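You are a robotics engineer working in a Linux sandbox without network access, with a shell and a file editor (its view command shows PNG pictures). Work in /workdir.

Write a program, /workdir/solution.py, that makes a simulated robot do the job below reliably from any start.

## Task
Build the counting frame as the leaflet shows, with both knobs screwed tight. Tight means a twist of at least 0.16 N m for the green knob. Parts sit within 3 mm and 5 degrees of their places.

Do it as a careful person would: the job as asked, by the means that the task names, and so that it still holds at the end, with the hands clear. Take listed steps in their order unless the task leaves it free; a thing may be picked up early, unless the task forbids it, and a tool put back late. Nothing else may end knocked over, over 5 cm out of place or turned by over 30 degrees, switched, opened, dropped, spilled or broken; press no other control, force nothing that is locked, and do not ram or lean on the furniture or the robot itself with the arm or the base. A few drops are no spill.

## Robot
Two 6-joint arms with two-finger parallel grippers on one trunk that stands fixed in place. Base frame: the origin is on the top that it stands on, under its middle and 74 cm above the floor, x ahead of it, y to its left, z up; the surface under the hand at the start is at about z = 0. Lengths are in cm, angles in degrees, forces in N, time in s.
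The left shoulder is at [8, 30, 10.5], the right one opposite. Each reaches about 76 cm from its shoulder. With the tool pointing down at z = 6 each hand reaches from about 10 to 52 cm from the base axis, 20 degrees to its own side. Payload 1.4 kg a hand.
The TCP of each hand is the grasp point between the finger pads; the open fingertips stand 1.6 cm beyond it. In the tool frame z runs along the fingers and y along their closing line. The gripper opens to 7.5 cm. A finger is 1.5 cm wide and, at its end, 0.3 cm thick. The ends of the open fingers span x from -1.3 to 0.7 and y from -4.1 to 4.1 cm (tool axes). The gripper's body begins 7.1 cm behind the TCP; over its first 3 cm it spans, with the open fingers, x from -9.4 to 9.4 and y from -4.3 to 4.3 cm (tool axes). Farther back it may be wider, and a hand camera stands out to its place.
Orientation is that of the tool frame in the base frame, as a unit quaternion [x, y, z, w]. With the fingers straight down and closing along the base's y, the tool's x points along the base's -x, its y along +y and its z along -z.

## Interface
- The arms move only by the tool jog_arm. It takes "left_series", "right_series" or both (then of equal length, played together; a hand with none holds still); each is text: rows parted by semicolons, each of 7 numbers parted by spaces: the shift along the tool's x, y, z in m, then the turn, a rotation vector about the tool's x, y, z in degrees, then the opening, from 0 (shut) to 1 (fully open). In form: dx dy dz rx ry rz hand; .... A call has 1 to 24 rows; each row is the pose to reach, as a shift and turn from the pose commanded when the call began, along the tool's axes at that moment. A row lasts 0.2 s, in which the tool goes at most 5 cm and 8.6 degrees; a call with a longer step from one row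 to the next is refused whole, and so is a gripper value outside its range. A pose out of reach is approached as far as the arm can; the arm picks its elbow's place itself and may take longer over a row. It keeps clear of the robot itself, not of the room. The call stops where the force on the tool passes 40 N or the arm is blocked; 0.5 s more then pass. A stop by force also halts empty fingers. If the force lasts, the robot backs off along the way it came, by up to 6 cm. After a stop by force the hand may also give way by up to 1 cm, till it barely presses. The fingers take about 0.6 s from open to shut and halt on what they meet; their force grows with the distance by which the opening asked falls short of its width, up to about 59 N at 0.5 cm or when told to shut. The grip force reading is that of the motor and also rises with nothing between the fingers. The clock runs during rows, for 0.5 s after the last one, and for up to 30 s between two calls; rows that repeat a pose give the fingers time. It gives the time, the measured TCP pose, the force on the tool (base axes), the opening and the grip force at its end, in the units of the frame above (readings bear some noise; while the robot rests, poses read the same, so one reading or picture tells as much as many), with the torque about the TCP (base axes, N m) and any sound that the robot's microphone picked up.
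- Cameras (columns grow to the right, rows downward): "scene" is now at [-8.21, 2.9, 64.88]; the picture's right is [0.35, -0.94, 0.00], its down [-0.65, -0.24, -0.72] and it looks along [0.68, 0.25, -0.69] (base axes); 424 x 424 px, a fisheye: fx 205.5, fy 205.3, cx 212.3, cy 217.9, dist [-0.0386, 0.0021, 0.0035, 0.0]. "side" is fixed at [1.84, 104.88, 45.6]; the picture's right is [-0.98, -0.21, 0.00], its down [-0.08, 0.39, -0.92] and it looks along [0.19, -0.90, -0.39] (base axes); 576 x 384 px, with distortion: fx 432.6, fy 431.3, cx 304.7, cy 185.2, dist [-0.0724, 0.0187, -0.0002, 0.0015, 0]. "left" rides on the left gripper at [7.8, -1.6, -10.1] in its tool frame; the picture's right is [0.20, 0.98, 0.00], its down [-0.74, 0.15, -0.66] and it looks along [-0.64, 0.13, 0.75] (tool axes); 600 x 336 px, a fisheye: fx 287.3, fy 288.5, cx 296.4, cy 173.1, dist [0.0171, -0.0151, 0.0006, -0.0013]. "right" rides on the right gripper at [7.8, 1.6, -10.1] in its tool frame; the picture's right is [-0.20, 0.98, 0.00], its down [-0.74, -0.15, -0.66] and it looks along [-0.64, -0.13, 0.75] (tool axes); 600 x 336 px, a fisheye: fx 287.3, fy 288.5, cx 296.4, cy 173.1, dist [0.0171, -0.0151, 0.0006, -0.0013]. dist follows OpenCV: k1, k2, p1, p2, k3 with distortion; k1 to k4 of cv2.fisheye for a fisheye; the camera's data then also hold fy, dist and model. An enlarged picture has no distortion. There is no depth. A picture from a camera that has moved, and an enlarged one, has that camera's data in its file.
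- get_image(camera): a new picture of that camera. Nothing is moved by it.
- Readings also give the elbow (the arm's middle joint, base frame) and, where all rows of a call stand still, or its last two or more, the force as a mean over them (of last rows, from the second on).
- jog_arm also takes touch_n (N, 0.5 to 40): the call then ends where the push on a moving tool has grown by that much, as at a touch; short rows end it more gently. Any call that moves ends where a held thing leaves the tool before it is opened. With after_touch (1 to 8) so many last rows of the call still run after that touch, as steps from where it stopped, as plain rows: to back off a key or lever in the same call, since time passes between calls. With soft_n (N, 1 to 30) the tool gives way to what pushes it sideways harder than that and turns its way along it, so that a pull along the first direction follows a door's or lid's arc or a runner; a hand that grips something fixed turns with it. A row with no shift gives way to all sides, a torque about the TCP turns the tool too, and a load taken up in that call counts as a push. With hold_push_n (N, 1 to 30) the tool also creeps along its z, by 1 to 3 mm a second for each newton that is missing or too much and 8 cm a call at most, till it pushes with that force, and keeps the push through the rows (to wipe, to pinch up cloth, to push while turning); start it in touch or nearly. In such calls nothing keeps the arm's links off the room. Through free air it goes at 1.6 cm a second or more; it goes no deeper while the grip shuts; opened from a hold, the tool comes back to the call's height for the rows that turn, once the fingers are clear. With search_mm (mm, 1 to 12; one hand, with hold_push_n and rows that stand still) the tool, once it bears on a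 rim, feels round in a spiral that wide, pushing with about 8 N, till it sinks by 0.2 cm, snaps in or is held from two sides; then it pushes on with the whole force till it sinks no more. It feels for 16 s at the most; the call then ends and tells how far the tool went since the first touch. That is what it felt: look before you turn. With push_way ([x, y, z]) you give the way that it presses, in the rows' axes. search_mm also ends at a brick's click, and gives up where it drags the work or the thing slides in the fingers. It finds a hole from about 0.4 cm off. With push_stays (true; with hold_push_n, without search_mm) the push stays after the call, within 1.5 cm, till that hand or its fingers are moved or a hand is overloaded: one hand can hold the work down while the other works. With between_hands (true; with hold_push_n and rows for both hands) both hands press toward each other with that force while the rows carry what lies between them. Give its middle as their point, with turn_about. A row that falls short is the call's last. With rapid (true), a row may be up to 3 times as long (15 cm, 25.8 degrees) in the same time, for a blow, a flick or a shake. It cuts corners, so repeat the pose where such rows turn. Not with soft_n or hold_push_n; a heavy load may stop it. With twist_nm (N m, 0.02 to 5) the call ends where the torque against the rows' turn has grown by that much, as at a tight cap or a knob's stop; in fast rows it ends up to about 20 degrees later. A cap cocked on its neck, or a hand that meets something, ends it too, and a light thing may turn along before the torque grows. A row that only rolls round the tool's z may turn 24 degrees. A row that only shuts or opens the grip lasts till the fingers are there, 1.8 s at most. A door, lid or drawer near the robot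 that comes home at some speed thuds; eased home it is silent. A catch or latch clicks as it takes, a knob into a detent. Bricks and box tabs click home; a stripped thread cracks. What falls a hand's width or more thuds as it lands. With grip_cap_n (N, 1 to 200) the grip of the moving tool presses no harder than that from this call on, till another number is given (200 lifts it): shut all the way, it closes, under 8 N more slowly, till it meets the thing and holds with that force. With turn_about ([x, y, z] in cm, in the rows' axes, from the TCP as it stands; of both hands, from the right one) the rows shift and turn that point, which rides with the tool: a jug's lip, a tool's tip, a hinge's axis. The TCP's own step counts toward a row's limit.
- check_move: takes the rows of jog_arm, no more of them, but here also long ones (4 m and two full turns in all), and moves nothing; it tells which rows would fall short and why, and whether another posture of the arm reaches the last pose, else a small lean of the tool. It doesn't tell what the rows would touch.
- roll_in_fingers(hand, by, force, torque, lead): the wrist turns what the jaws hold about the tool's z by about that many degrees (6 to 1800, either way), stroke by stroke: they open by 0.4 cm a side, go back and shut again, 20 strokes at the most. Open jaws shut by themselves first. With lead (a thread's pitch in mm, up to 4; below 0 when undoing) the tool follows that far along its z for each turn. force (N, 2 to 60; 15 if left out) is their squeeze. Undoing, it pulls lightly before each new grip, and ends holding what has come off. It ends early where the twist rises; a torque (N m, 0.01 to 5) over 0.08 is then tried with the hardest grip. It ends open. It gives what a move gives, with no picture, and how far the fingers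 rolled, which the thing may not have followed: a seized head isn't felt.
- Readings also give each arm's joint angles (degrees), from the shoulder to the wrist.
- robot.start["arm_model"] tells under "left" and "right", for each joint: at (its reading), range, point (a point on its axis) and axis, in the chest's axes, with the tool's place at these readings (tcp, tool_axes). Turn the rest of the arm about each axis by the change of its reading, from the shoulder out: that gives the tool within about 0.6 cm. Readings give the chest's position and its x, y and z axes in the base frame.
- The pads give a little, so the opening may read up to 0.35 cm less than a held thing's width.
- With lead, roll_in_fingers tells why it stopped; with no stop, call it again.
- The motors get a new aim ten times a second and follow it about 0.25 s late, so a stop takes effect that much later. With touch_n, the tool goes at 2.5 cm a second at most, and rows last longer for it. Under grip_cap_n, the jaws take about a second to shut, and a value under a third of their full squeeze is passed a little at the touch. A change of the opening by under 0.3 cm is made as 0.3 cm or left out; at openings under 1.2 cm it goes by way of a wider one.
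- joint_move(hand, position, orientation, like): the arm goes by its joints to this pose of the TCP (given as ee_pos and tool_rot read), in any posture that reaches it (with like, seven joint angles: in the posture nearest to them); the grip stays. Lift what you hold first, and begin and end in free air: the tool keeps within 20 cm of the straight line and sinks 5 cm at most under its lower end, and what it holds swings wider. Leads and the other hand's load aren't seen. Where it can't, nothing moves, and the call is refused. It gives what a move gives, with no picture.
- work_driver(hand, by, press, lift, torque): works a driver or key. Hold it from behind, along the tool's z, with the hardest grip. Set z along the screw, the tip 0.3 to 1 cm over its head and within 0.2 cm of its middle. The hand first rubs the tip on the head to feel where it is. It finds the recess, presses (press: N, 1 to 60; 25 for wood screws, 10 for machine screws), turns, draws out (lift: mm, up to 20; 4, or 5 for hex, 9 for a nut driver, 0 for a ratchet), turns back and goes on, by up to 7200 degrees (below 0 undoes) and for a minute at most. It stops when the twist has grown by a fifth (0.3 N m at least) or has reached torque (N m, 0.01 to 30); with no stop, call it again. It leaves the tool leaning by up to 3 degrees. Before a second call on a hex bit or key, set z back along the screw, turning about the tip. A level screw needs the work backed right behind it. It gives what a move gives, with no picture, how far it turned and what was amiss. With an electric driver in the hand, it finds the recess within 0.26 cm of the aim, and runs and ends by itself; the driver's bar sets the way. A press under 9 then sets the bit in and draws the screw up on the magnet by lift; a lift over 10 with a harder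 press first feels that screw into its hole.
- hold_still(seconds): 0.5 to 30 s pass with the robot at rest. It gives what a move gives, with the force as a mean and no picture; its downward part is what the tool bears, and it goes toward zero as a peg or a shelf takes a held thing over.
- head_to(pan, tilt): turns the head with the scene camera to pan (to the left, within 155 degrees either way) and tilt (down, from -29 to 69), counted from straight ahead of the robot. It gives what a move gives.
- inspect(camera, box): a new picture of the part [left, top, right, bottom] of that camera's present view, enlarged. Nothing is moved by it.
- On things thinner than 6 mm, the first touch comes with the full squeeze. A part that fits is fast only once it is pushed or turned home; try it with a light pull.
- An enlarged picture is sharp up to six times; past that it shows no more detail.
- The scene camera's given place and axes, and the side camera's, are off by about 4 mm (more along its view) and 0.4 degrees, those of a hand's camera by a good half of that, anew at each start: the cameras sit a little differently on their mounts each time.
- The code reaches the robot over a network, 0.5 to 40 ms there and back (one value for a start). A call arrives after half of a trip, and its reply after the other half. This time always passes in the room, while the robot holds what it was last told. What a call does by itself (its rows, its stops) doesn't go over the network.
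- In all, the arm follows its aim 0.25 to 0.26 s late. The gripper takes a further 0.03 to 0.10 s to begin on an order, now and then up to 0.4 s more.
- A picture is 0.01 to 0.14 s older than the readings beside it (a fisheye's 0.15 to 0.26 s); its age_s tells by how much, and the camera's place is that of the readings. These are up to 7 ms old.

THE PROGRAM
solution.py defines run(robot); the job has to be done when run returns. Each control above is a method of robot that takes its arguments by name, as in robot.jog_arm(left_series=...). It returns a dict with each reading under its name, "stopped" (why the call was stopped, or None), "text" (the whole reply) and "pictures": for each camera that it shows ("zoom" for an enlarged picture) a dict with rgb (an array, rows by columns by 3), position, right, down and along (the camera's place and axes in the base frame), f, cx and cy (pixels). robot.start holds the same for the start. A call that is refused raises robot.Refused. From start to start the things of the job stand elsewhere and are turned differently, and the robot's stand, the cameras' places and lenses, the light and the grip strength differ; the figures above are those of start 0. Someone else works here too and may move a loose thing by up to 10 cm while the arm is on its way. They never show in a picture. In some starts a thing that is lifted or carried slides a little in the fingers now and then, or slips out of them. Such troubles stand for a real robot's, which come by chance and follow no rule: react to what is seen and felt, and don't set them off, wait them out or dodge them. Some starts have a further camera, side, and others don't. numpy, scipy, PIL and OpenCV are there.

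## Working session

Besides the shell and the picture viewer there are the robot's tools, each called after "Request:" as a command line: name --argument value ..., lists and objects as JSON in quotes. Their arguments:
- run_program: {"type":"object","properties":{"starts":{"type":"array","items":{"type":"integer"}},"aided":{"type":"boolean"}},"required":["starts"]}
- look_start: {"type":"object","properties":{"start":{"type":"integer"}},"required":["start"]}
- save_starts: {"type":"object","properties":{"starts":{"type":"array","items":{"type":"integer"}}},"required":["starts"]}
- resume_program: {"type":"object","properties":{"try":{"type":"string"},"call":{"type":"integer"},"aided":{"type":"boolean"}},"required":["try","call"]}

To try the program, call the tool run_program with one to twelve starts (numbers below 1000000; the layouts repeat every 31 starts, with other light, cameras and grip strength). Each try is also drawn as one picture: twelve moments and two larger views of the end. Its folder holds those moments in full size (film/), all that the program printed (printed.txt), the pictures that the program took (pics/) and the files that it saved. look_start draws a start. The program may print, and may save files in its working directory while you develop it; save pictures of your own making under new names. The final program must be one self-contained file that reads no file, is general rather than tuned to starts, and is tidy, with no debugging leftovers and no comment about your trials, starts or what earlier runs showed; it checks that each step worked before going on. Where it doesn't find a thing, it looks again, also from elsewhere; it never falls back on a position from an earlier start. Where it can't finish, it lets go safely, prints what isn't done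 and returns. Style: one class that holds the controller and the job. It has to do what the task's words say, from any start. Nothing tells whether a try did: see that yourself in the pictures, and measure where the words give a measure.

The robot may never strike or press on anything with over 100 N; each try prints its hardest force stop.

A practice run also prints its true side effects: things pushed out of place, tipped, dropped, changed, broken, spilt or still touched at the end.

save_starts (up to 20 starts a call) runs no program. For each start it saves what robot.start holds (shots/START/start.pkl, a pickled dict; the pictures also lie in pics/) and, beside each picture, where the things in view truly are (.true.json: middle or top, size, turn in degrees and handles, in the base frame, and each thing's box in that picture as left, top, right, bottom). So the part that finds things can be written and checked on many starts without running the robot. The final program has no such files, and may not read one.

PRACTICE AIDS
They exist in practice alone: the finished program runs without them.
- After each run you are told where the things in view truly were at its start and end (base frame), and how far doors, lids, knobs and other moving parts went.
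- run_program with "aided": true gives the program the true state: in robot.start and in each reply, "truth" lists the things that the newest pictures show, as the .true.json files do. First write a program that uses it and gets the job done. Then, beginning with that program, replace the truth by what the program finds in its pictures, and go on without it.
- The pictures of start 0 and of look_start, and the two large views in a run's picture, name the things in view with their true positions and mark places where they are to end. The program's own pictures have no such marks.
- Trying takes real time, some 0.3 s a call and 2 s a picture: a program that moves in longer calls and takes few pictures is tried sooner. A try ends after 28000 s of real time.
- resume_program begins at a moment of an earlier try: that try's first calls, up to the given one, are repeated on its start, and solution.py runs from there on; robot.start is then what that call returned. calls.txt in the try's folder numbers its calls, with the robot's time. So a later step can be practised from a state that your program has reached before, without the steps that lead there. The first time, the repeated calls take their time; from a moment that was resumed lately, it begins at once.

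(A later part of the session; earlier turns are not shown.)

```bash
cd /workdir; cat src/g_survey.py src/h_job.py
```

```text
    # ---- Finding the things --------------------------------------------------------------

    def chart(self, views):
        """Pieces views from one place together into a plan of the table's plane, with a map for each paint."""
        camera = self.where(views[0]['eye'] + ' eye')
        xs, ys = np.meshgrid(np.arange(-12, 80, CHART_STEP), np.arange(-78, 86, CHART_STEP))
        points = np.dstack([xs, ys, np.zeros_like(xs)])
        ahead = unit(points - camera[:3, 3]) @ camera[:3, 2] > 0.45
        paints = {pattern['paint']: np.zeros(xs.shape, np.float32) for pattern in PATTERNS.values()}
        for view in sorted(views, key=lambda view: view['focal'][0]):
            pixels = self.project(view, camera, points)
            seen = ahead & np.all((pixels > 1) & (pixels < view['size'] - 2), axis=2)
            for paint, image in paints.items():
                image[seen] = self.sample(self.paint_map(view, paint), pixels)[seen]
        return dict(eye=camera[:3, 3], corner=points[0, 0, :2], paints=paints, screened=np.zeros(xs.shape, np.float32))

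    @staticmethod
    def on_chart(chart, points):
        """The pixels of a chart at which points appear."""
        eye = chart['eye']
        scale = eye[2] / np.maximum(eye[2] - points[:, 2:], 1)
        return (eye[:2] + scale * (points[:, :2] - eye[:2]) - chart['corner']) / CHART_STEP

    def blank_out(self, chart, name):
        """Marks what a thing covers on a chart as neither here nor there.

        Things may reach up in front of the leaflet, so it only rules out the places that it screens.
        """
        for part in SHAPES[self.things[name]['kind']]:
            grown = part['middle'] + (part['points'] - part['middle']) * (1 + 0.3 / part['half'])
            hull = cv2.convexHull(self.on_chart(chart, carry(self.where(name), grown)).round().astype(np.int32))
            covered = cv2.fillConvexPoly(np.zeros(chart['paints']['wood'].shape, np.uint8), hull, 1) > 0
            if name == 'leaflet':
                chart['screened'][covered] = 1
            else:
                for image in chart['paints'].values():
                    image[covered] = np.minimum(image[covered], 0.2)

    def match(self, chart, pattern):
        """The pose on the table at which a pattern fits a chart best, and how well it fits, up to 1."""
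        corner, step, size = np.array([-4.0, -60.0, 0]), 0.4, (160, 325)

        def total(image, points, weights):
            origins = self.on_chart(chart, points)
            scales = self.on_chart(chart, points + [step, 0, 0])[:, 0] - origins[:, 0]
            return sum(weight * cv2.warpAffine(image, np.array([[k, 0, u], [0, k, v]]), size,
                                               flags=cv2.INTER_LINEAR | cv2.WARP_INVERSE_MAP)
                       for weight, k, (u, v) in zip(np.float32(weights), scales, origins))

        best, screened = (-1.0, None), total(chart['screened'], corner[None] + UP, [1])
        for yaw in pattern['yaws']:
            points = carry(upright(corner, yaw), pattern['points'])
            score = total(chart['paints'][pattern['paint']], points, pattern['weights']) - screened
            _, _, _, cell = cv2.minMaxLoc(cv2.GaussianBlur(score, (0, 0), 0.7))
            if score[cell[::-1]] > best[0]:
                best = (float(score[cell[::-1]]), upright(corner + step * np.append(cell, 0), yaw) @ pattern['rest'])
        return best

    def wanting(self):
        """The kinds of which some have not been found."""
        return [kind for kind, count in STOCK.items() if len(self.named(kind)) < count or kind in self.adrift]

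    def find_one(self, chart, kind):
        """Enters a thing of a kind in the filter, if a chart shows one. Returns the names entered."""
        fit, frame = self.match(chart, PATTERNS[kind])
        if fit < PATTERNS[kind]['least']:
            return []
        name = self.spare_name(kind)
        self.put(name, kind, frame, PATTERNS[kind]['spread'])
        return [name]

    def find_base(self, chart):
        """Tries the base where it last stood and where a chart shows its like. Returns the names entered."""
        matches = [self.match(chart, PATTERNS[kind]) for kind in ['base'] + ['frame'] * len(self.fitted('rail'))]
        frames = [frame for fit, frame in matches if fit > PATTERNS['base']['least']]
        if 'base' in self.things:
            last = self.where('base')
            frames = [last] + [frame @ upright([0, 0, 0], 180 * (frame[:3, 0] @ last[:3, 0] < 0)) for frame in frames]
        before, best, seen = self.snapshot(), (0.35, None), []
        for frame in frames:
            if any(np.abs(frame - other).max() < 1.5 for other in seen):
                continue
            self.put('base', 'base', frame, PATTERNS['base']['spread'])
            view = self.picture('scene', self.corners('base'))
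            support = self.track(view)
            seen.append(self.where('base'))
            if self.belief(*support.get('base', (0, 0))) > best[0]:
                best = (self.belief(*support['base']), (view, support, self.snapshot()))
            self.restore(before)
        if best[1] is None:
            return []
        view, support, after = best[1]
        self.restore(after)
        self.adrift.discard('base')
        self.read_base(view, support)
        return ['base'] + self.fitted()

    def find_things(self, views):
        """Enters in the filter those of the wanting things that some views from one place show."""
        chart = self.chart(views)
        for name, thing in self.things.items():
            if thing['kind'] in STOCK and not {name, thing['parent']} & self.adrift:
                self.blank_out(chart, name)
        for kind in STOCK:
            while kind in self.wanting():
                found = self.find_base(chart) if kind == 'base' else self.find_one(chart, kind)
                if not found:
                    break
                for name in found:
                    self.blank_out(chart, name)
        for view in views:
            self.track(view)

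    def survey(self):
        """With the arms out of the way, finds anew all that stands on the table; with a part in hand, just the base."""
        for hand in HANDS:
            self.park(hand)
        for name in self.named(*HANDLING):
            if name != 'base' and self.things[name]['parent'] is None and not self.carrying():
                del self.things[name]
        self.adrift = {'base'} & set(self.things)
        self.turn_head([35, 5, 0])
        tiles = [lattice([x - 15, x + 15], [y - 21, y + 21], [0]) for x in (17, 43) for y in (-35, 5, 45)]
        self.find_things([self.picture('scene')] + [self.picture('scene', tile) for tile in tiles])
        self.place_stands()
        for swing, hand in product((0, -40, 35), [hand for hand in HANDS if not self.arms[hand]['held']]):
            if set(self.wanting()) <= {'leaflet'}:
                break
            self.travel(hand, np.array([swing, 0, 62, 84, 90, 0.0]))
            self.look(hand)
            self.find_things([self.picture(hand)])
            self.place_stands()
            self.park(hand)
        if 'base' in self.wanting():
            raise RuntimeError('the base was not found')

    def place_stands(self):
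        """Puts the rods' holder and the beads' tray under their parts, unless they stand there already."""
        for stand, kinds in (('holder', ['rod']), ('tray', COLOURS)):
            points = np.array([self.where(name)[:3, 3] for name in self.named(*kinds) if not self.things[name]['parent']])
            if stand not in self.things and len(points) > 0.8 * sum(STOCK[kind] for kind in kinds):
                middle, sides, yaw = cv2.minAreaRect(points[:, :2].astype(np.float32))
                self.things[stand] = dict(kind=stand, parent=None, pose=upright([*middle, 0], yaw + 90 * (sides[0] < sides[1])))

    def read_base(self, view, support):
        """Finds out from a tracked view which parts are on the base, and which way round it stands."""
        for name in self.fitted():
            if self.belief(*support.get(name, (0, 0))) < 0.18:
                del self.things[name]
        if not self.fitted():
            self.read_digits(view)
        for kind, x, z in self.vacant():
            if kind not in self.wanting():
                break
            name = self.spare_name(kind)
            self.put_on_base(name, kind, x, z)
            if not self.shows(view, name):
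                del self.things[name]
                break
        for kind, x, _ in self.vacant():
            if kind == 'knob':
                self.turned[x] = 0
                self.tight.discard(x)

    def read_digits(self, view):
        """Turns the base's frame so that the digits are on its -y side."""
        camera, solids, inks = self.where('scene eye'), self.placed_solids(), []
        for side in (-1, 1):
            patches = [lattice(x + np.linspace(-0.6, 0.6, 9), side * np.linspace(2.1, 3.3, 9), [PLATE_TOP + 0.1]) for _, _, x in ROWS]
            points = carry(self.where('base'), np.vstack(patches))
            points = points[~self.hidden(camera[:3, 3], points + 0.2 * UP, solids, -1)]
            levels = self.sample(view['level'], self.project(view, camera, points)[None])
            inks.append(np.percentile(levels, 75) - np.percentile(levels, 8))
        if inks[1] > inks[0]:
            half_turn = upright([0, 0, 0], 180)
            self.things['base']['pose'] = self.things['base']['pose'] @ half_turn
            signs = np.ones(len(self.cov))
            signs[self.slots['base']] = [-1, -1, 1, -1, -1, 1]
            self.cov = self.cov * np.outer(signs, signs)

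    # ---- The steps -----------------------------------------------------------------------

    def on_base(self, x, z):
        return self.where('base') @ pose([x, 0, z])

    def seat(self, hand, x, z):
        """Lets go of the held part, which is now on the base. Returns its name."""
        name = self.arms[hand]['held']
        self.release(hand)
        self.put_on_base(name, self.things[name]['kind'], x, z)
        self.loosen('base', CREEP)
        return name

    def leave(self, hand, name):
        """Backs off from a part and makes sure that it is in its place."""
        self.back_off(hand)
        if not self.shows(self.picture(hand), name) and not self.shows(self.head_view(self.corners('base')), name):
            raise RuntimeError(f'the {name} is not seen in its place')

    def share_rods(self, holes):
        """The least cost of taking the loose rods to some holes, and the rod that then goes to the first."""
        takes = {rod: self.options('rod', self.where(rod), rod)[1] for rod in self.loose('rod')}
        puts = [self.options('rod', self.on_base(x, HOLE_FLOOR))[1] for x in holes]
        return min((np.mean([min(self.cheapest('rod', takes[rod] + put)[1], 99) for rod, put in zip(order, puts)]), order[0])
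                   for order in permutations(takes))

    def empty_holes(self):
        return [x for kind, x, _ in self.vacant() if kind == 'rod']

    def fit_rod(self, _, x, z):
        rods = self.loose('rod')
        if rods and not self.carrying():
            rods = [self.share_rods(self.empty_holes())[1]]
        hand = self.fetch(rods, self.options('rod', self.on_base(x, z))[1])
        self.slide_in(hand, lambda: self.on_base(x, PLATE_TOP), PLATE_TOP - z, [[0, 0, 0]])
        self.leave(hand, self.seat(hand, x, z))

    def thread_bead(self, colour, x, z):
        rod = self.fitted('rod', x=x)[0]

        def on_top():
            return pose(carry(self.where(rod), [0, 0, ROD_LENGTH + BEAD_HEIGHT / 2]))

        hand = self.fetch(self.loose(colour), self.options(colour, pose(-THREADED * UP) @ on_top())[1])
        self.slide_in(hand, on_top, THREADED, [[0, 0, -BEAD_HEIGHT / 2]])
        self.loosen(rod, HANDLING['rod']['play'])
        self.leave(hand, self.seat(hand, x, z))

    def fit_rail(self, _, x, z):
        hand = self.fetch(self.loose('rail'), self.options('rail', self.on_base(x, z))[1])
        self.slide_in(hand, lambda: self.on_base(x, STUD_TOP), STUD_TOP - z, [[-POST_X, 0, 0], [POST_X, 0, 0]])
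        self.leave(hand, self.seat(hand, x, z))

    def swing(self, hand, point, grip, azimuths, **options):
        """Turns the hand about the vertical through a point."""
        self.follow(hand, self.solve(hand, upright(point, azimuths) @ grip)[0], **options)

    def start_knob(self, _, x, z):
        hand = self.fetch(self.loose('knob'), self.arc_costs(self.on_base(x, KNOB_SEATED)[:3, 3]))
        name = self.arms[hand]['held']
        grip = inverse(self.things[name]['pose'])
        grip = upright([0, 0, 0], 90 - heading(grip[:3, 1])) @ grip
        azimuths = self.arc(hand, self.on_base(x, z)[:3, 3], grip)

        def touching():
            return self.on_base(x, STUD_TOP + KNOB_HEIGHT / 2)

        def screw_on(angle, lever):
            self.nod(hand, angle + 0.4 / lever)
            point = touching()[:3, 3]
            self.swing(hand, point - 0.5 * UP, grip, azimuths[3:], push=3)
            self.watch(hand, {name: SLIDE, 'base': NUDGE})
            if self.where(name)[2, 3] < point[2] - 0.28:
                return True
            self.swing(hand, point + 0.5 * UP, grip, np.append(azimuths[-1], azimuths[::-1]))      # and farther back
            return False

        plan = upright(touching()[:3, 3], azimuths[2]) @ grip if len(azimuths) > 8 else None
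        self.enter(hand, touching, plan, [[0, 0, -KNOB_HEIGHT / 2]], screw_on)
        point = self.where(name)[:3, 3]
        self.swing(hand, point, grip, azimuths[-1:])
        self.seat(hand, x, point[2])
        self.turned[x] = azimuths[2] - azimuths[-1]
        self.swing(hand, point, grip, azimuths[:len(azimuths) // 2:-1])
        self.leave(hand, name)

    def wind(self, hand, x, grip, azimuths, idle):
        """Turns the gripped knob through one stroke, or till it is tight. Returns the azimuth at which it has ended.

        The hand bears down, so that the table holds the base. Near the seat it goes in steps and reads the twist
        after each, against the readings in idle, to which it adds.
        """
        name = self.fitted('knob', x=x)[0]
        point, azimuth = self.where(name)[:3, 3], azimuths[0]
        while x not in self.tight and azimuth > azimuths[-1] + 5:
            free = THREAD_ANGLE - 70 - self.turned[x]
            angle = min(azimuth - azimuths[-1], 9 if idle[-1] > np.median(idle) + 0.08 else max(free, 18))
            part = azimuth - np.linspace(0, angle, int(angle / 6.5) + 2)[1:]
            try:
                self.swing(hand, point, grip, part, **(dict(push=6, twist_nm=0.4) if angle > 25 else dict(push=10)))
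            except RuntimeError:
                self.turned[x] = max(self.turned[x], THREAD_ANGLE - 70)     # it may have met its seat
                raise
            azimuth, self.turned[x] = part[-1], self.turned[x] + angle
            idle.append(self.reading[hand + '_torque'][2])
            if idle[-1] > np.median(idle) + TIGHT and idle[-2] > np.median(idle) + TIGHT / 2:
                self.tight.add(x)
        self.swing(hand, point, grip, [azimuth])
        self.set_opening(hand, HANDLING['knob']['opening'])
        sunk = THREAD_PITCH * (azimuths[0] - azimuth) / 360
        self.things[name]['pose'] = pose([x, 0, max(self.things[name]['pose'][2, 3] - sunk, KNOB_SEATED)])
        self.loosen(name, [0, 0, 0.02, 0, 0, 0])
        return azimuth

    def tighten(self, x):
        name = self.fitted('knob', x=x)[0]

        def centre():
            return self.where(name)[:3, 3]

        def swing_to(goal):
            self.swing(hand, centre(), grip, np.linspace(azimuth, goal, int(abs(goal - azimuth) / 7.5) + 2)[1:], ease=True)
            self.watch(hand, {'base': NUDGE})

        (side, choice), cost = self.cheapest('knob', 5 * self.arc_costs(centre(), name))
        if not np.isfinite(cost):
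            raise RuntimeError(f'no hand can turn the {name}')
        hand, grip = HANDS[side], HANDLING['knob']['grips'][choice]
        azimuths = self.arc(hand, centre(), grip, name)
        azimuth, idle = np.median(azimuths), [0.12] * 3
        self.approach(hand, name, upright(centre(), azimuth) @ grip)
        while x not in self.tight and self.turned[x] < 1.6 * THREAD_ANGLE:
            azimuths = self.arc(hand, centre(), grip, name)
            if len(azimuths) < 7:
                raise RuntimeError(f'the {hand} hand has no room to turn the {name}')
            swing_to(azimuths[0])
            self.true_up(hand, upright(centre(), azimuths[0]) @ grip, 0.3)
            self.shut(hand, name)
            azimuth = self.wind(hand, x, grip, azimuths, idle)
        swing_to(np.median(azimuths))
        self.back_off(hand)
        if x not in self.tight:
            raise RuntimeError(f'the {name} does not get tight')

    # ---- The job -------------------------------------------------------------------------

    def steps_left(self):
        """What is still to be done, in order: a description, a method and its arguments for each step."""
        methods = dict(rod=self.fit_rod, rail=self.fit_rail, knob=self.start_knob)
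        return ([(f'a {kind} bead' if kind in COLOURS else f'a {kind}', methods.get(kind, self.thread_bead), kind, x, z)
                 for kind, x, z in self.vacant()]
                + [('tightening a knob', self.tighten, x) for x in self.turned if x not in self.tight])

    def toil(self):
        """The cost of the hardest fitting still to come, with the base where it stands."""
        def costs():
            for x in (-POST_X, POST_X):
                yield self.cheapest('knob', self.arc_costs(self.on_base(x, KNOB_SEATED)[:3, 3]))[1]
            yield self.cheapest('rail', self.options('rail', self.on_base(0, POST_TOP))[1])[1]
            for colour, count, x in ROWS:
                if len(self.fitted(colour)) < count:
                    yield self.cheapest(colour, self.options(colour, self.on_base(x, HOLE_FLOOR + ROD_LENGTH - 0.4))[1])[1]
            if self.empty_holes() and self.loose('rod'):
                yield self.share_rods(self.empty_holes())[0]

        worst = 0
        for cost in costs():
            worst = max(worst, cost)
            if worst > 20:
                break
        return worst

    def shift_base(self):
        """Slides the base by one of its posts to a nearby place at which the arms can do the work, if they cannot here."""
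        here, start = self.toil(), self.where('base')
        if here < 4:
            return
        moves = lattice(range(-12, 13, 2), range(-12, 13, 2), range(-45, 46, 15))
        parts, grips = np.linspace(0, 1, 9)[:, None], HANDLING['base']['grips']
        best, tried = (here, None), 0
        for dx, dy, yaw in moves[np.argsort(np.linalg.norm(moves * [1, 1, 0.2], axis=1))]:
            frames = pose(start[:3, 3] + parts * [dx, dy, 0], turn(parts * yaw * UP) @ start[:3, :3])
            gaps = self.room('base', frames)
            if gaps[-1] < 1.5 or gaps.min() < min(gaps[0], 1.2) - 0.2:
                continue
            self.things['base']['pose'] = frames[-1]
            toil = self.toil()
            self.things['base']['pose'] = start
            if toil < best[0]:
                rows = np.concatenate([frames[::2] @ grips[:, None], start @ grips[:, None] @ pose([0, 0, -4.5])], 1)
                costs = np.array([self.rate(hand, rows, HANDLING['base']['opening'], ('base',)) for hand in HANDS])
                if np.isfinite(costs.min()):
                    best = (toil, (frames, *np.unravel_index(costs.argmin(), costs.shape)))
            tried += 1
            if best[0] < 2.3 + tried / 100 or tried > 200:
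                break
        if best[1] is None:
            return
        frames, side, choice = best[1]
        hand = HANDS[side]
        self.approach(hand, 'base', start @ grips[choice])
        self.shut(hand, 'base')
        tools = frames @ inverse(start) @ self.where(hand)
        self.follow(hand, self.subdivide(hand, list(self.solve(hand, tools, self.true_angles(hand))[0]), 0.8))
        self.put('base', 'base', frames[-1] @ inverse(start) @ self.where('base'), [0.5, 0.5, 0, 0, 0, 3])
        self.set_opening(hand, HANDLING['base']['opening'])
        self.back_off(hand)
        self.survey()

    def rise(self, hand):
        """Lifts a hand straight up from among the things, leaning it outward as far as the wrist needs."""
        frame = self.where(hand)
        outward = np.cross(unit((frame[:3, 3] - self.arms[hand]['points'][0]) * [1, 1, 0]), UP)
        for height, tilt in ((18, 10), (24, 24)):
            self.glide(hand, pose([*frame[:2, 3], height], turn(tilt * outward) @ frame[:3, :3]), 1.5)

    def withdraw(self, hand):
        """Gets a hand clear of what it was working on. It keeps a part that it carries, unless that is on the base."""
        arm = self.arms[hand]
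        if np.abs(self.true_angles(hand) - PARKED).max() < 10:
            return
        if arm['engaged']:
            self.release(hand)
        if not arm['held'] and arm['opening'] < 1:
            self.set_opening(hand, min(self.width(hand) + 2, FULL_OPENING))
        for goal in (pose(LIFT * UP) @ self.where(hand), self.where(hand) @ pose([0, 0, -3]))[::1 if arm['held'] else -1]:
            if self.solve(hand, goal, self.true_angles(hand))[1][0] > -2:
                self.glide(hand, goal)
                return

    def take_stock(self):
        """Draws the hands back and looks at everything anew. After a second setback, a held part is put back first."""
        for hand, arm in self.arms.items():
            self.withdraw(hand)
            if self.setbacks > 1 and arm['held'] and self.load(hand)[0] != 'rod':
                self.put_back(hand)
        self.survey()
        if not self.fitted('rail') and not self.carrying():
            self.shift_base()

    def attempt(self, action, *arguments):
        """Does something and tells whether it has worked."""
        try:
            action(*arguments)
            return True
        except (RuntimeError, self.robot.Refused) as trouble:
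            print(f'Setback: {trouble}.')
            return False

    def work(self):
        """Takes the steps in turn. It takes stock at first, after each setback and at the end."""
        surveyed = False
        for _ in range(60):
            if self.setbacks > 5:
                return
            if not surveyed:
                worked = surveyed = self.attempt(self.take_stock)
                if worked and not self.steps_left():
                    return
            else:
                worked = self.attempt(*self.steps_left()[0][1:])
                surveyed = worked and bool(self.steps_left())
                if worked:
                    self.setbacks = 0
            self.setbacks += not worked

    def build(self):
        for hand in HANDS:
            self.track(self.picture(hand), [hand + ' finger+', hand + ' finger-'])
            self.attempt(self.rise, hand)
        self.work()
        self.finish()

    def finish(self):
        """Lets go of what is still held, takes the hands away and tells how the job stands."""
        for hand, arm in self.arms.items():
            self.attempt(self.withdraw, hand)
            if arm['held']:
                self.attempt(self.put_back, hand)
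            self.attempt(self.park, hand)
        left = [description for description, *_ in self.steps_left()]
        print('Not done: ' + ', '.join(left) + '.' if left else 'The counting frame is built.')
```

```bash
cd /workdir; cat harness.py; cat t32.py t38.py t39.py; cat final.sh build.sh; nproc; ls runs | tail -20
```

```text
"""development aids: logging, truth, overlays"""
import sys, time, pickle, json, os
sys.path.insert(0,'/workdir')
from core import *
import core
np.set_printoptions(precision=2,suppress=True,linewidth=170)
class Link:
    def __init__(s,robot):
        s._r=robot; s.start=robot.start; s.Refused=robot.Refused; s.n=0; s.log=[]; s.truth=robot.start.get('truth'); s.t=0
    def __getattr__(s,name):
        def call(**k):
            t0=time.time(); r=getattr(s._r,name)(**k); s.n+=1; r['real']=time.time()-t0; r['wall']=time.time()
            if r.get('truth'): s.truth=r['truth']
            s.t=r.get('t',s.t)
            s.log.append((s.n,name,k,{a:b for a,b in r.items() if a not in('pictures',)}))
            if name in('jog_arm','joint_move','roll_in_fingers'):
                extra=[l for l in r['text'].split('\n') if not l.startswith(('left_','right_','chest','head','t:','truth')) and 'allow a turn' not in l and 'stops so far' not in l and 'mean' not in l]
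                if extra or r['stopped']: print(f'  [{s.n}] !!',r['stopped'],extra)
            return r
        return call
class Dev(FrameBuilder):
    shots=True
    def __init__(s,robot,resume=None):
        link=robot if isinstance(robot,Link) else Link(robot)
        if resume:
            d=pickle.load(open(resume,'rb')); link.n=d.pop('_n'); s.__dict__.update(d); s.robot=link; s.turned={-9.8:0,9.8:0}|s.turned; s.__dict__.setdefault('setbacks',0); [a.setdefault('engaged',False) for a in s.arms.values()]
        else: super().__init__(link)
    def checkpoint(s,tag):
        d={k:v for k,v in s.__dict__.items() if k!='robot'}; d['_n']=s.robot.n
        pickle.dump(d,open(f'ck_{s.robot.n}.pkl','wb')); print(f'== {tag}: call {s.robot.n} t={s.robot.t}')
    def save(s): pickle.dump(s.robot.log,open('log.pkl','wb'))
    def overlay(s,view,names=None):
        im=np.clip(view['rgb'][:,:,::-1],0,255).astype(np.uint8).copy()
        e=s.outline(view,names or [n for n in s.things if n in s.slots])
        for u in s.project(view,s.where(view['eye']+' eye'),e['points']): cv2.circle(im,tuple(int(x) for x in np.round(u*8)),6,(255,0,255),-1,cv2.LINE_AA,3)
        return im
    def track(s,view,names=None,**k):
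        if getattr(s,'dump',False):
            pickle.dump({k:v for k,v in s.__dict__.items() if k!='robot'}|{'_n':s.robot.n,'_names':names,'_view':{k:(v.astype(np.uint8) if k=='rgb' else v) for k,v in view.items() if k in('rgb','eye','given','focal','centre','fisheye')}},open(f'tr_{s.robot.n:04d}.pkl','wb'))
        r=super().track(view,names,**k)
        if s.shots: cv2.imwrite(f'ov_{s.robot.n:04d}_{view["eye"]}.jpg',s.overlay(view,names),[1,88])
        return r
    def from_truth(s,tr,noise=0):
        cnt={}; rods=[]; beads=[]
        for t in tr:
            n=t['name']; c=np.array(t['centre'],float); y=t['yaw']
            if 'base' in n: s.put('base','base',upright([c[0],c[1],0],y),[.1,.1,0,0,0,.5])
            elif 'rail' in n: s.put('rail','rail',upright([c[0],c[1],0],y),[.1,.1,0,0,0,.5])
            elif 'tray' in n: pass
            elif 'rod' in n: rods.append((c,y))
            else:
                k='knob' if 'knob' in n else n.split()[0]; cnt[k]=cnt.get(k,0)+1
                s.put(f'{k} {cnt[k]}',k,upright(c),[.1,.1,0,0,0,0])
                if k!='knob': beads.append((c,y))
        if beads: m=np.mean([c for c,y in beads],0); s.put('tray','tray',upright([m[0],m[1],0],beads[0][1]),[0]*6)
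        m=np.mean([c for c,y in rods],0); s.put('holder','holder',upright([m[0],m[1],0],heading(rods[-1][0]-rods[0][0])),[0]*6)
        for i,(c,y) in enumerate(rods): s.put(f'rod {i+1}','rod',upright([c[0],c[1],.5]),[.3,.3,0,2,2,0])
    def true_of(s,name):
        w=s.where(name); kind=s.things[name]['kind']; key={'base':'base','rail':'rail','rod':'rod','knob':'knob'}.get(kind,kind)
        c=carry(w,{'base':[0,0,9.3],'rail':[0,0,.85],'rod':[0,0,8]}.get(kind,[0,0,0]))
        ts=[t for t in s.robot.truth or [] if key in t['name']]
        if not ts: return None
        t=min(ts,key=lambda t:np.linalg.norm(c-t['centre']))
        return f"{name}: true {t['centre']} yaw {t['yaw']} tilt {t['tilt']} | est-true {c-t['centre']} lean {lean(w):.1f}"

class T(Dev):
    """prints what happens"""
    focus='base'; t0=time.time(); allswings=False; skip=()
    def steps_left(s): return [x for x in super().steps_left() if not any(k in x[0] for k in s.skip)]
    def say(s,*a): print(f'  [{s.robot.n}]',*a,flush=True)
    def truth_of(s,name):
        if name not in s.things: return ''
        r=s.true_of(name); return r or ''
    def track(s,view,names=None):
        a={n:s.where(n)[:3,3] for n in(s.focus,'base') if n in s.things}
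        sup=super().track(view,names)
        s.say('see',view['eye'],f'f{view["focal"][0]:.0f}',' '.join(f'{k}:{v[0]:.2f}/{v[1]}'+(f' {s.where(k)[:3,3]-a[k]}' if k in a else '') for k,v in sorted(sup.items()) if k in a or v[0]<.25 and v[1]>10))
        return sup
    def confirm(s,view,doubts):
        log=[]; names=list(doubts); a={n:s.where(n)[:3,3] for n in names}
        def tr(view,names=None):
            r=FrameBuilder.track(s,view); log.append(' '.join(f'{r.get(n,(0,0))[0]:.2f}/{r.get(n,(0,0))[1]}' for n in doubts)); return r
        s.pre_dump(view,doubts); s.track=tr
        try: return super().confirm(view,doubts)
        finally:
            del s.track; cv2.imwrite(f'ov_{s.robot.n:04d}_{view["eye"]}.jpg',s.overlay(view),[1,88])
            s.say('confirm',view['eye'],names,' | '.join(log),*[s.where(n)[:3,3]-a[n] for n in names])
    def pre_dump(s,view,doubts):
        if getattr(s,'dump',False): pickle.dump({k:v for k,v in s.__dict__.items() if k!='robot'}|{'_n':s.robot.n,'_doubts':doubts,'_view':{k:(v.astype(np.uint8) if k=='rgb' else v) for k,v in view.items() if k in('rgb','eye','given','focal','centre','fisheye')}},open(f'tr_{s.robot.n:04d}.pkl','wb'))
    def shows(s,view,name):
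        r=s.track(view).get(name,(0,0)); s.say('shows',view['eye'],name,np.round(r,2)); return r[1]>=6 and r[0]>.3
    def err(s,hand,goal):
        w=s.where(hand); return f'{w[:3,3]-goal[:3,3]} rot {turn_vector(w[:3,:3]@goal[:3,:3].T).round(1)}'
    def settle(s,hand,posture,points,within):
        n=s.robot.n; e=s.astray(hand,posture,points); super().settle(hand,posture,points,within); s.say(f'settle x{s.robot.n-n} {e:.2f} -> {s.astray(hand,posture,points):.2f}')
    def nod(s,hand,angle):
        r=super().nod(hand,angle); s.say(f'nod short {r:.2f} F',s.reading[hand+'_wrist_force'],s.truth_of(s.focus)); return r
    def glide(s,hand,goal,*a,**k):
        r=super().glide(hand,goal,*a,**k); s.say('glide',s.err(hand,goal),'F',s.reading[hand+'_wrist_force']); return r
    def travel(s,hand,goal):
        t=time.time(); super().travel(hand,goal); s.say('travel',hand,s.err(hand,goal) if np.ndim(goal)==2 else '',s.arms[hand]['angles'].round(),round(time.time()-t,1))
    def approach(s,hand,name,tool):
        s.focus=name; print('APPROACH',hand,name,tool[:3,3],'tilt',round(180-lean(tool))); super().approach(hand,name,tool); s.say('at',s.truth_of(name))
    def take(s,hand,name,tool):
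        super().take(hand,name,tool); s.say('taken: width',s.width(hand),'grip',s.things[name]['pose'][:3,3],s.truth_of(name))
    def poise(s,hand,*a):
        r=super().poise(hand,*a); s.say('poised',s.truth_of(s.focus),'| base',s.truth_of('base').split('|')[-1]); return r
    def swing(s,hand,point,grip,az,**k):
        r=super().swing(hand,point,grip,az,**k)
        if 'push' in k or s.allswings: s.say('swing',k.get('push'),round(s.turned.get(s.things[s.focus]['pose'][0,3],0)),r,np.round([az[0],az[-1]]),'M',s.reading[hand+'_torque'],'F',s.reading[hand+'_wrist_force'],f'z {s.where(s.focus)[2,3]:.2f}',s.truth_of(s.focus).split(': ')[-1],s.truth_of('base').split(': ')[-1].split('|')[0])
        return r
    def enter(s,hand,goal,plan,spots,press):
        n=[0]
        def p(*a): n[0]+=1; return press(*a)
        try: super().enter(hand,goal,plan,spots,p)
        finally:
            if n[0]>1: print('NOTE tries',n[0])
    def take_stock(s):
        if not s.__dict__.pop('resumed',False): super().take_stock()
    def survey(s):
        super().survey(); print('SURVEY wanting',s.wanting())
        for n in s.named(*HANDLING): print('    ',s.truth_of(n) or (n,s.where(n)[:3,3]))
    def step(s,f,*a):
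        s.checkpoint(f'{f.__name__}{a} real {time.time()-s.t0:.0f}'); f(*a); print('  done',s.truth_of(s.focus))
    def fit_rod(s,*a): s.step(super().fit_rod,*a)
    def thread_bead(s,*a): s.step(super().thread_bead,*a)
    def fit_rail(s,*a): s.step(super().fit_rail,*a)
    def start_knob(s,*a): s.step(super().start_knob,*a)
    def tighten(s,*a): s.step(super().tighten,*a)
    def shift_base(s,*a): s.step(super().shift_base,*a)
class Tee:
    def __init__(s): s.f=open('log.txt','w'); s.o=sys.stdout; s.buf=''; s.last=''
    def write(s,t):
        s.f.write(t); s.buf+=t
        while '\n' in s.buf:
            l,s.buf=s.buf.split('\n',1)
            if l.startswith('=='): s.last=l[3:].split(' real')[0]+' @'+l.split('call ')[-1].split()[0]
            if l.startswith(('Setback','Not done','The counting','real time','NOTE')) or '!!' in l and 'heard: thud' not in l: s.o.write(f'{l[:170]} [{s.last}]\n')
    def flush(s): s.f.flush()
def go(robot,resume=None,dump=False,skip=(),cls=None):
    sys.stdout=tee=Tee()
    d=(cls or T)(robot,resume=resume); d.dump=dump; d.skip=skip
    try:
        if resume: d.resumed=True; d.work(); d.finish()
        else: d.build()
    finally:
        d.save(); print('real time',round(time.time()-T.t0),'calls',d.robot.n,'t',d.robot.t); tee.flush(); sys.stdout=tee.o

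def go_fresh(robot,start,dump=True,cls=None,turned=None):
    """resume an unlogged try: a new controller, from the saved start and the present readings"""
    link=Link(robot); now=robot.start; link.start=pickle.load(open(f'/workdir/shots/{start}/start.pkl','rb'))
    d=(cls or T)(link); d.dump=dump; link.truth=now.get('truth')
    for h in HANDS: d.track(d.make_view(h,link.start['pictures'][h]),[h+' finger+',h+' finger-'])
    d.take_reading(now)
    for h,a in d.arms.items(): a['command']=d.read_pose(h); a['opening']=d.width(h)
    d.picture('scene')
    try:
        for h in HANDS: d.withdraw(h); d.park(h)
        d.turn_head([25,5,0]); d.picture('scene'); t=[t for t in link.truth if 'base' in t['name']][0]
        d.put('base','base',upright([*t['centre'][:2],0],t['yaw']),[.7,.7,0,0,0,2])
        for kind,x,z in PLACES: d.put_on_base(d.spare_name(kind),kind,x,z)
        d.take_stock(); d.turned.update(turned or {}); d.resumed=True; d.work(); d.finish()
    finally:
        d.save(); print('real time',round(time.time()-T.t0),'calls',d.robot.n,'t',d.robot.t)
from harness import *
import glob
def load(f):
    d=pickle.load(open(f,'rb')); b=Dev.__new__(Dev); b.__dict__.update(d); b.shots=False; b.dump=False
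    v=d['_view']; pic=dict(rgb=v['rgb'],right=v['given'][:3,0],down=v['given'][:3,1],along=v['given'][:3,2],position=v['given'][:3,3],f=v['focal'][0],fy=v['focal'][1],cx=v['centre'][0],cy=v['centre'][1])
    if v['fisheye'] is not None: pic.update(model='fisheye',dist=v['fisheye'])
    return b,b.make_view(v['eye'],pic)
if __name__=='__main__':
  for n in (94,131,161,197,226,259,290,325,355,386,420,458,492,531,763):
    b,v=load(f'runs/022_start0/tr_{n:04d}.pkl')
    new=b.fitted()[-1]; ck=pickle.load(open(f'runs/022_start0/ck_{max(c for c in (57,94,131,161,197,226,259,290,325,355,386,420,458,492,725) if c<n)}.pkl','rb'))
    new=[k for k in b.fitted() if ck['things'][k]['parent']!='base'][0]
    s=b.snapshot(); sup=b.track(v); out=f'{n} {new} {np.round(sup.get(new,(0,0)),2)}'
    k=b.things[new]['kind']
    if k in COLOURS:
        b.restore(s); b.put('ph',k,pose([0,0,2.6])@b.things[new]['pose'],[.1,.1,.05,0,0,0],'base'); out+=f' phantom {np.round(b.track(v).get("ph",(0,0)),2)}'
    print(out)
"""rail in hand: error of the rail against the base, after a single loosened track"""
import sys,glob,pickle,importlib,numpy as np,cv2
from t34 import load
np.set_printoptions(precision=2,suppress=True,linewidth=170)
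def truth_at(log,n):
    tr=None
    for k,name,a,r in log:
        if k>n: break
        if r.get('truth'): tr=r['truth']
    return tr
if __name__=='__main__':
  Cs=[importlib.import_module(c) for c in sys.argv[1].split(',')]
  for run in sys.argv[2:]:
    log=pickle.load(open(f'runs/{run}/log.pkl','rb')); cnt=0
    for f in sorted(glob.glob(f'runs/{run}/tr_*.pkl')):
        d=pickle.load(open(f,'rb'))
        if 'rail' not in d['things'] or d['things']['rail']['parent'] not in('left','right') or d['_view']['eye']=='scene': continue
        tr=truth_at(log,d['_n']); t={k:[x for x in tr if k in x['name']] for k in('rail','base')}
        if not t['rail'] or t['rail'][0]['centre'][2]<19: continue
        cnt+=1
        if cnt>9: break
        out=f'{f} {d["_view"]["eye"]} f{d["_view"]["focal"][0]:.0f}'
        for C in Cs:
            b,v=load(C,f); b.loosen('rail',[.4,.1,.2,1,2,1]); sup=b.track(v)
            e=C.carry(b.where('rail'),[0,0,.85])-t['rail'][0]['centre']
            if t['base']: e=e-(C.carry(b.where('base'),[0,0,9.3])-t['base'][0]['centre'])
            out+=f' | {b.where("rail")[:3,:3].T@e} {np.round(sup.get("rail"),2)} sd {np.sqrt(np.diag(b.cov)[b.slots["rail"]][0]):.2f}'
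        print(out)
from t32 import *
from t38 import truth_at
run=sys.argv[1]; log=pickle.load(open(f'runs/{run}/log.pkl','rb'))
for ns in sys.argv[2:]:
    b=None
    for n in map(int,ns.split(',')):
        c,v=load(f'runs/{run}/tr_{n:04d}.pkl')
        if b is None: b=c; b.loosen('rail',[.3,.05,.1,.5,1,.5])
        else:
            b.head=c.head
            for h in HANDS: b.arms[h]['angles']=c.arms[h]['angles']
        sup=b.track(v); tr=truth_at(log,n); t={k:[x for x in tr if k in x['name']] for k in('rail','base')}
        e=carry(b.where('rail'),[0,0,.85])-t['rail'][0]['centre']
        if t['base']: e=e-(carry(b.where('base'),[0,0,9.3])-t['base'][0]['centre'])
        print(n,v['eye'],b.where('rail')[:3,:3].T@e,np.round(sup.get('rail'),2),'doubt',b.doubt('rail','base',b.where('rail')[:3,3]),'yaw',round(heading(b.where('rail')[:3,0])-heading(b.where('base')[:3,0]),1),t['rail'][0]['yaw'],t['base'] and t['base'][0]['yaw'])
        cv2.imwrite(f'/tmp/o_{n}.png',b.overlay(v))
#!/bin/sh
cd /workdir; ./build.sh; cp core.py solution.py
printf '\n\ndef run(robot):\n    FrameBuilder(robot).build()\n' >> solution.py
python3 -c "import solution"; wc -l solution.py
#!/bin/bash
cd /workdir; cat src/[a-y]_*.py > core.py; python3 -c "import core"
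2
027_start0
028_start1
028_start10
028_start28
028_start3
029_start1
029_start17
029_start28
029_start4
030_start28
030_start6
031_start12
031_start9
032_start12
033_start12
034_start12
035_start12
035_start13
035_start14
035_start15
```

```bash
cd /workdir; grep -n "" runs/035_start13/log.txt | sed -n 60,150p | cut -c1-230; ls runs/035_start13 | grep tr_ | head -70 | tr '\n' ' '
```

```text
60:  [49] nod short -0.07 F [-1.8, -2.7, -2.6] rod 1: true [19.3, -5.0, 9.8] yaw -26.0 tilt 2 | est-true [-0.1   0.11 -0.1 ] lean 2.0
61:  [50] glide [0.   0.02 0.15] rot [ 0.  -0.1 -0.2] F [0.0, 3.7, 3.3]
62:  [51] see right f287 base:0.78/115 [ 0.01 -0.01 -0.  ] rod 1:0.51/51 [-0.01 -0.07 -0.02]
63:  [53] glide [-0.01  0.15  0.01] rot [0.2 0.  0. ] F [-1.2, 0.9, -3.1]
64:  [54] see right f287 base:0.75/114 [-0.   -0.01 -0.  ] rod 1:0.60/59 [ 0.01 -0.02  0.  ]
65:  [54] shows right rod 1 [ 0.6 59. ]
66:  done rod 1: true [19.2, -5.2, 8.7] yaw -26.0 tilt 0 | est-true [0.01 0.05 0.  ] lean 0.1
67:== fit_rod('rod', 0.0, 0.7) real 79: call 54 t=87.3
68:APPROACH right rod 3 [ 31.41 -40.64  15.11] tilt 26
69:  [55] travel right [ 0.32 -0.16  0.18] rot [-0.2 -0.2  0.3] [-28. -17. 102.  66.  80. -25.] 1.8
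70:  [56] confirm right ['rod 3'] 0.74/53 | 0.75/53 [-0.04 -0.02  0.  ]
71:  [57] glide [ 0.04 -0.06  0.31] rot [-0.5 -0.6  0.2] F [1.1, -3.6, 2.5]
72:  [58] confirm right ['rod 3'] 0.69/64 | 0.68/64 [ 0.01 -0.   -0.  ]
73:  [59] glide [ 0.1  -0.11  0.1 ] rot [-0.7 -0.4  0.2] F [0.0, -1.5, 2.2]
74:  [59] at rod 3: true [31.9, -40.6, 8.5] yaw -90.0 tilt 0 | est-true [ 0.07 -0.03 -0.09] lean 0.3
75:  [60] see right f287 rod 3:0.73/75 [ 0. -0. -0.]
76:  [62] glide [ 0.08 -0.    0.13] rot [ 0. -0. -0.] F [-3.2, 0.5, -4.8]
77:  [63] confirm right ['rod 3'] 0.60/51 | 0.61/54 [0.17 0.09 0.03]
78:  [63] taken: width 0.85 grip [ 6.11  0.09 13.63] rod 3: true [32.0, -40.8, 11.9] yaw -90.0 tilt 0 | est-true [ 0.14  0.09 -0.11] lean 0.3
79:  [65] travel right [ 0.11 -0.03  0.01] rot [-0.3 -0.2  0.4] [ 72. -21. 105.  65.  94.   9.] 6.0
80:  [66] confirm right ['rod 3', 'base'] 0.54/51 0.79/98 | 0.58/51 0.79/98 | 0.54/51 0.79/98 [-0.05 -0.11  0.06] [-0.03 -0.   -0.  ]
81:  [69] settle x2 0.06 -> 0.05
82:  [70] see right f287 base:0.76/98 [-0.    0.01 -0.  ] rod 3:0.56/50 [ 0.01 -0.07  0.03]
83:  [71] see right f1374 base:0.83/213 [0.02 0.02 0.  ] rod 3:0.51/187 [ 0.03 -0.04 -0.01]
84:  [72] see scene f1194 base:0.63/497 [ 0.02 -0.06  0.  ] rod 3:0.41/49 [ 0.02 -0.07  0.02]
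85:  [72] poised rod 3: true [15.0, -8.1, 11.8] yaw -26.0 tilt 2 | est-true [-0.03  0.02  0.01] lean 2.2 | base  est-true [-0.06 -0.01 -0.  ] lean 0.0
86:  [73] nod short 0.01 F [0.4, -1.9, -1.5] rod 3: true [15.2, -7.8, 10.1] yaw -26.0 tilt 2 | est-true [-0.17 -0.   -0.07] lean 2.2
87:  [74] glide [ 0.06 -0.05  0.17] rot [-0.3 -0.2 -0.1] F [-0.6, 2.9, 3.5]
88:  [75] see right f287 base:0.73/158 [-0.   -0.01  0.  ] rod 3:0.44/50 [-0.12  0.04 -0.01]
89:  [77] glide [0.07 0.12 0.14] rot [-0.3  0.1 -0.1] F [2.3, -1.0, -2.2]
90:  [78] see right f287 base:0.75/109 [-0.04  0.02  0.  ] rod 3:0.57/58 [-0.03  0.02  0.  ]
91:  [78] shows right rod 3 [ 0.57 58.  ]
92:  done rod 3: true [15.1, -8.0, 8.7] yaw -26.0 tilt 0 | est-true [-0.09 -0.01  0.  ] lean 0.0
93:== fit_rod('rod', 5.0, 0.7) real 116: call 78 t=126.1
94:APPROACH right rod 2 [ 31.6  -36.05  13.71] tilt 14
95:  [79] travel right [ 0.15 -0.03  0.21] rot [-0.1 -0.2  0.3] [-13.  -9.  98.  73.  92.   3.] 1.9
96:  [80] confirm right ['rod 2'] 0.62/51 | 0.66/51 [-0.07 -0.04  0.  ]
97:  [81] glide [ 0.16 -0.    0.21] rot [-0.  -0.1  0. ] F [4.7, 0.5, 3.4]
98:  [82] confirm right ['rod 2'] 0.68/62 | 0.71/61 [-0.03 -0.01  0.  ]
99:  [83] glide [-0.02 -0.03  0.09] rot [ 0.1 -0.2 -0. ] F [3.0, 0.9, 2.1]
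100:  [83] at rod 2: true [31.9, -36.3, 8.5] yaw -90.0 tilt 0 | est-true [ 0.05  0.09 -0.11] lean 0.5
101:  [84] see right f287 rod 2:0.71/73 [-0.03 -0.01  0.  ]
102:  [86] glide [-0.03 -0.06  0.12] rot [0.  0.1 0. ] F [-3.6, 2.8, -4.9]
103:  [87] confirm right ['rod 2'] 0.68/44 | 0.68/44 [ 0.17 -0.12  0.08]
104:  [87] taken: width 0.88 grip [ 2.85 -0.05 13.08] rod 2: true [31.9, -36.3, 11.9] yaw -90.0 tilt 0 | est-true [ 0.1  -0.06 -0.09] lean 0.2
105:  [88] travel right [ 0.1  -0.25  0.05] rot [-0.4  0.2 -0.3] [ 79. -19. 105.  76.  96.  32.] 2.9
106:  [89] confirm right ['rod 2', 'base'] 0.17/35 0.73/166 | 0.19/49 0.73/166 | 0.17/35 0.72/167 [0. 0. 0.] [0. 0. 0.]
107:Setback: the rod 2 is not where it was.
108:  [90] glide [ 0.22 -0.01  0.15] rot [-0.2 -0.  -0.1] F [-1.5, -2.8, -6.4]
109:  [92] travel right  [-65.  -1.  61.  79.  90.   1.] 5.5
110:  [103] see scene f642 base:0.66/304 [ 0.09 -0.04 -0.  ]
111:  [103] see scene f206 base:0.42/125 [-0.01  0.    0.  ]
112:  [103] see scene f379 base:0.75/85 [ 0. -0. -0.]
113:  [103] see scene f455 base:0.72/227 [-0.01 -0.   -0.  ]
114:  [103] see scene f394 
115:  [103] see scene f520 base:0.82/61 [-0.  0.  0.]
116:  [103] see scene f597 base:0.73/144 [ 0. -0. -0.]
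117:  [103] see scene f523 
118:SURVEY wanting []
119:     base: true [15.1, -8.0, 9.3] yaw -146.0 tilt 0 | est-true [-0.05 -0.06 -0.  ] lean 0.0
120:     rail: true [39.6, -12.4, 0.9] yaw 71.0 tilt 0 | est-true [-0.06 -0.05 -0.05] lean 0.0
121:     rod 1: true [19.2, -5.2, 8.7] yaw -26.0 tilt 0 | est-true [ 0.01 -0.07 -0.  ] lean 0.0
122:     rod 2: true [21.4, -60.2, 26.3] yaw -141.0 tilt 20 | est-true [ 0.19 -0.19 -0.12] lean 20.3
123:     rod 3: true [15.1, -8.0, 8.7] yaw -26.0 tilt 0 | est-true [-0.03 -0.06  0.  ] lean 0.1
124:     red 1: true [28.0, 13.6, 1.8] yaw -93.0 tilt 0 | est-true [ 0.04 -0.02  0.  ] lean 0.0
125:     red 2: true [21.3, 7.5, 1.8] yaw -93.0 tilt 0 | est-true [-0.03  0.02 -0.  ] lean 0.0
126:     yellow 1: true [34.1, 6.9, 1.8] yaw -93.0 tilt 0 | est-true [-0.02 -0.05  0.  ] lean 0.0
127:     yellow 2: true [28.4, 20.0, 1.8] yaw -93.0 tilt 0 | est-true [-0.04 -0.03  0.  ] lean 0.0
128:     yellow 3: true [22.0, 20.3, 1.8] yaw -93.0 tilt 0 | est-true [-0.04  0.01  0.  ] lean 0.0
129:     blue 1: true [34.4, 13.3, 1.8] yaw -93.0 tilt 0 | est-true [ 0.04 -0.03  0.  ] lean 0.0
130:     blue 2: true [34.7, 19.7, 1.8] yaw -93.0 tilt 0 | est-true [ 0.08 -0.04  0.  ] lean 0.0
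131:     blue 3: true [21.6, 13.9, 1.8] yaw -93.0 tilt 0 | est-true [0.02 0.01 0.  ] lean 0.0
132:     blue 4: true [27.7, 7.2, 1.8] yaw -93.0 tilt 0 | est-true [ 0.   -0.01  0.  ] lean 0.0
133:     knob 1: true [13.5, -37.5, 1.2] yaw 124.0 tilt 0 | est-true [-0.17 -0.11  0.  ] lean 0.0
134:     knob 2: true [43.3, -36.8, 1.2] yaw 162.0 tilt 0 | est-true [-0.19 -0.01  0.  ] lean 0.0
135:== fit_rod('rod', 5.0, 0.7) real 150: call 103 t=156.8
136:  [104] confirm right ['rod 2'] 0.53/40 | 0.43/38 [ 0.14 -0.49  0.71]
137:  [107] travel right [-0.3   0.08  0.08] rot [ 0.3  0.1 -0. ] [ 80. -18. 105.  76.  95.  32.] 8.0
138:  [108] confirm right ['rod 2', 'base'] 0.10/15 0.74/179 | 0.24/44 0.74/179 | 0.10/15 0.74/179 [0. 0. 0.] [0. 0. 0.]
139:Setback: the rod 2 is not where it was.
140:  [109] glide [0.11 0.04 0.22] rot [ 0.2 -0.1  0. ] F [-2.2, -2.0, -3.2]
141:  [112] travel right  [-65.  -1.  62.  79.  90.   1.] 8.4
142:  [120] see scene f642 base:0.66/304 [-0. -0. -0.]
143:  [120] see scene f206 base:0.43/125 [0. 0. 0.]
144:  [120] see scene f379 base:0.77/85 [0. 0. 0.]
145:  [120] see scene f455 base:0.71/227 [-0.01 -0.    0.  ]
146:  [120] see scene f394 
147:  [120] see scene f520 base:0.82/61 [-0.  0.  0.]
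148:  [120] see scene f593 base:0.73/142 [ 0. -0. -0.]
149:  [120] see scene f523 
150:SURVEY wanting []
tr_0001.pkl tr_0004.pkl tr_0023.pkl tr_0026.pkl tr_0028.pkl tr_0031.pkl tr_0034.pkl tr_0037.pkl tr_0043.pkl tr_0044.pkl tr_0048.pkl tr_0051.pkl tr_0054.pkl tr_0056.pkl tr_0058.pkl tr_0060.pkl tr_0063.pkl tr_0066.pkl tr_0070.pkl tr_0071.pkl tr_0072.pkl tr_0075.pkl tr_0078.pkl tr_0080.pkl tr_0082.pkl tr_0084.pkl tr_0087.pkl tr_0089.pkl tr_0103.pkl tr_0104.pkl tr_0108.pkl tr_0120.pkl tr_0121.pkl tr_0129.pkl tr_0130.pkl tr_0134.pkl tr_0138.pkl tr_0139.pkl tr_0143.pkl tr_0146.pkl tr_0147.pkl tr_0148.pkl tr_0151.pkl tr_0153.pkl tr_0159.pkl tr_0160.pkl tr_0161.pkl tr_0167.pkl tr_0168.pkl tr_0169.pkl tr_0172.pkl tr_0174.pkl tr_0180.pkl tr_0181.pkl tr_0182.pkl tr_0187.pkl tr_0188.pkl tr_0189.pkl tr_0194.pkl tr_0195.pkl tr_0196.pkl tr_0201.pkl tr_0202.pkl tr_0203.pkl tr_0206.pkl tr_0208.pkl tr_0214.pkl tr_0215.pkl tr_0216.pkl tr_0222.pkl 
```

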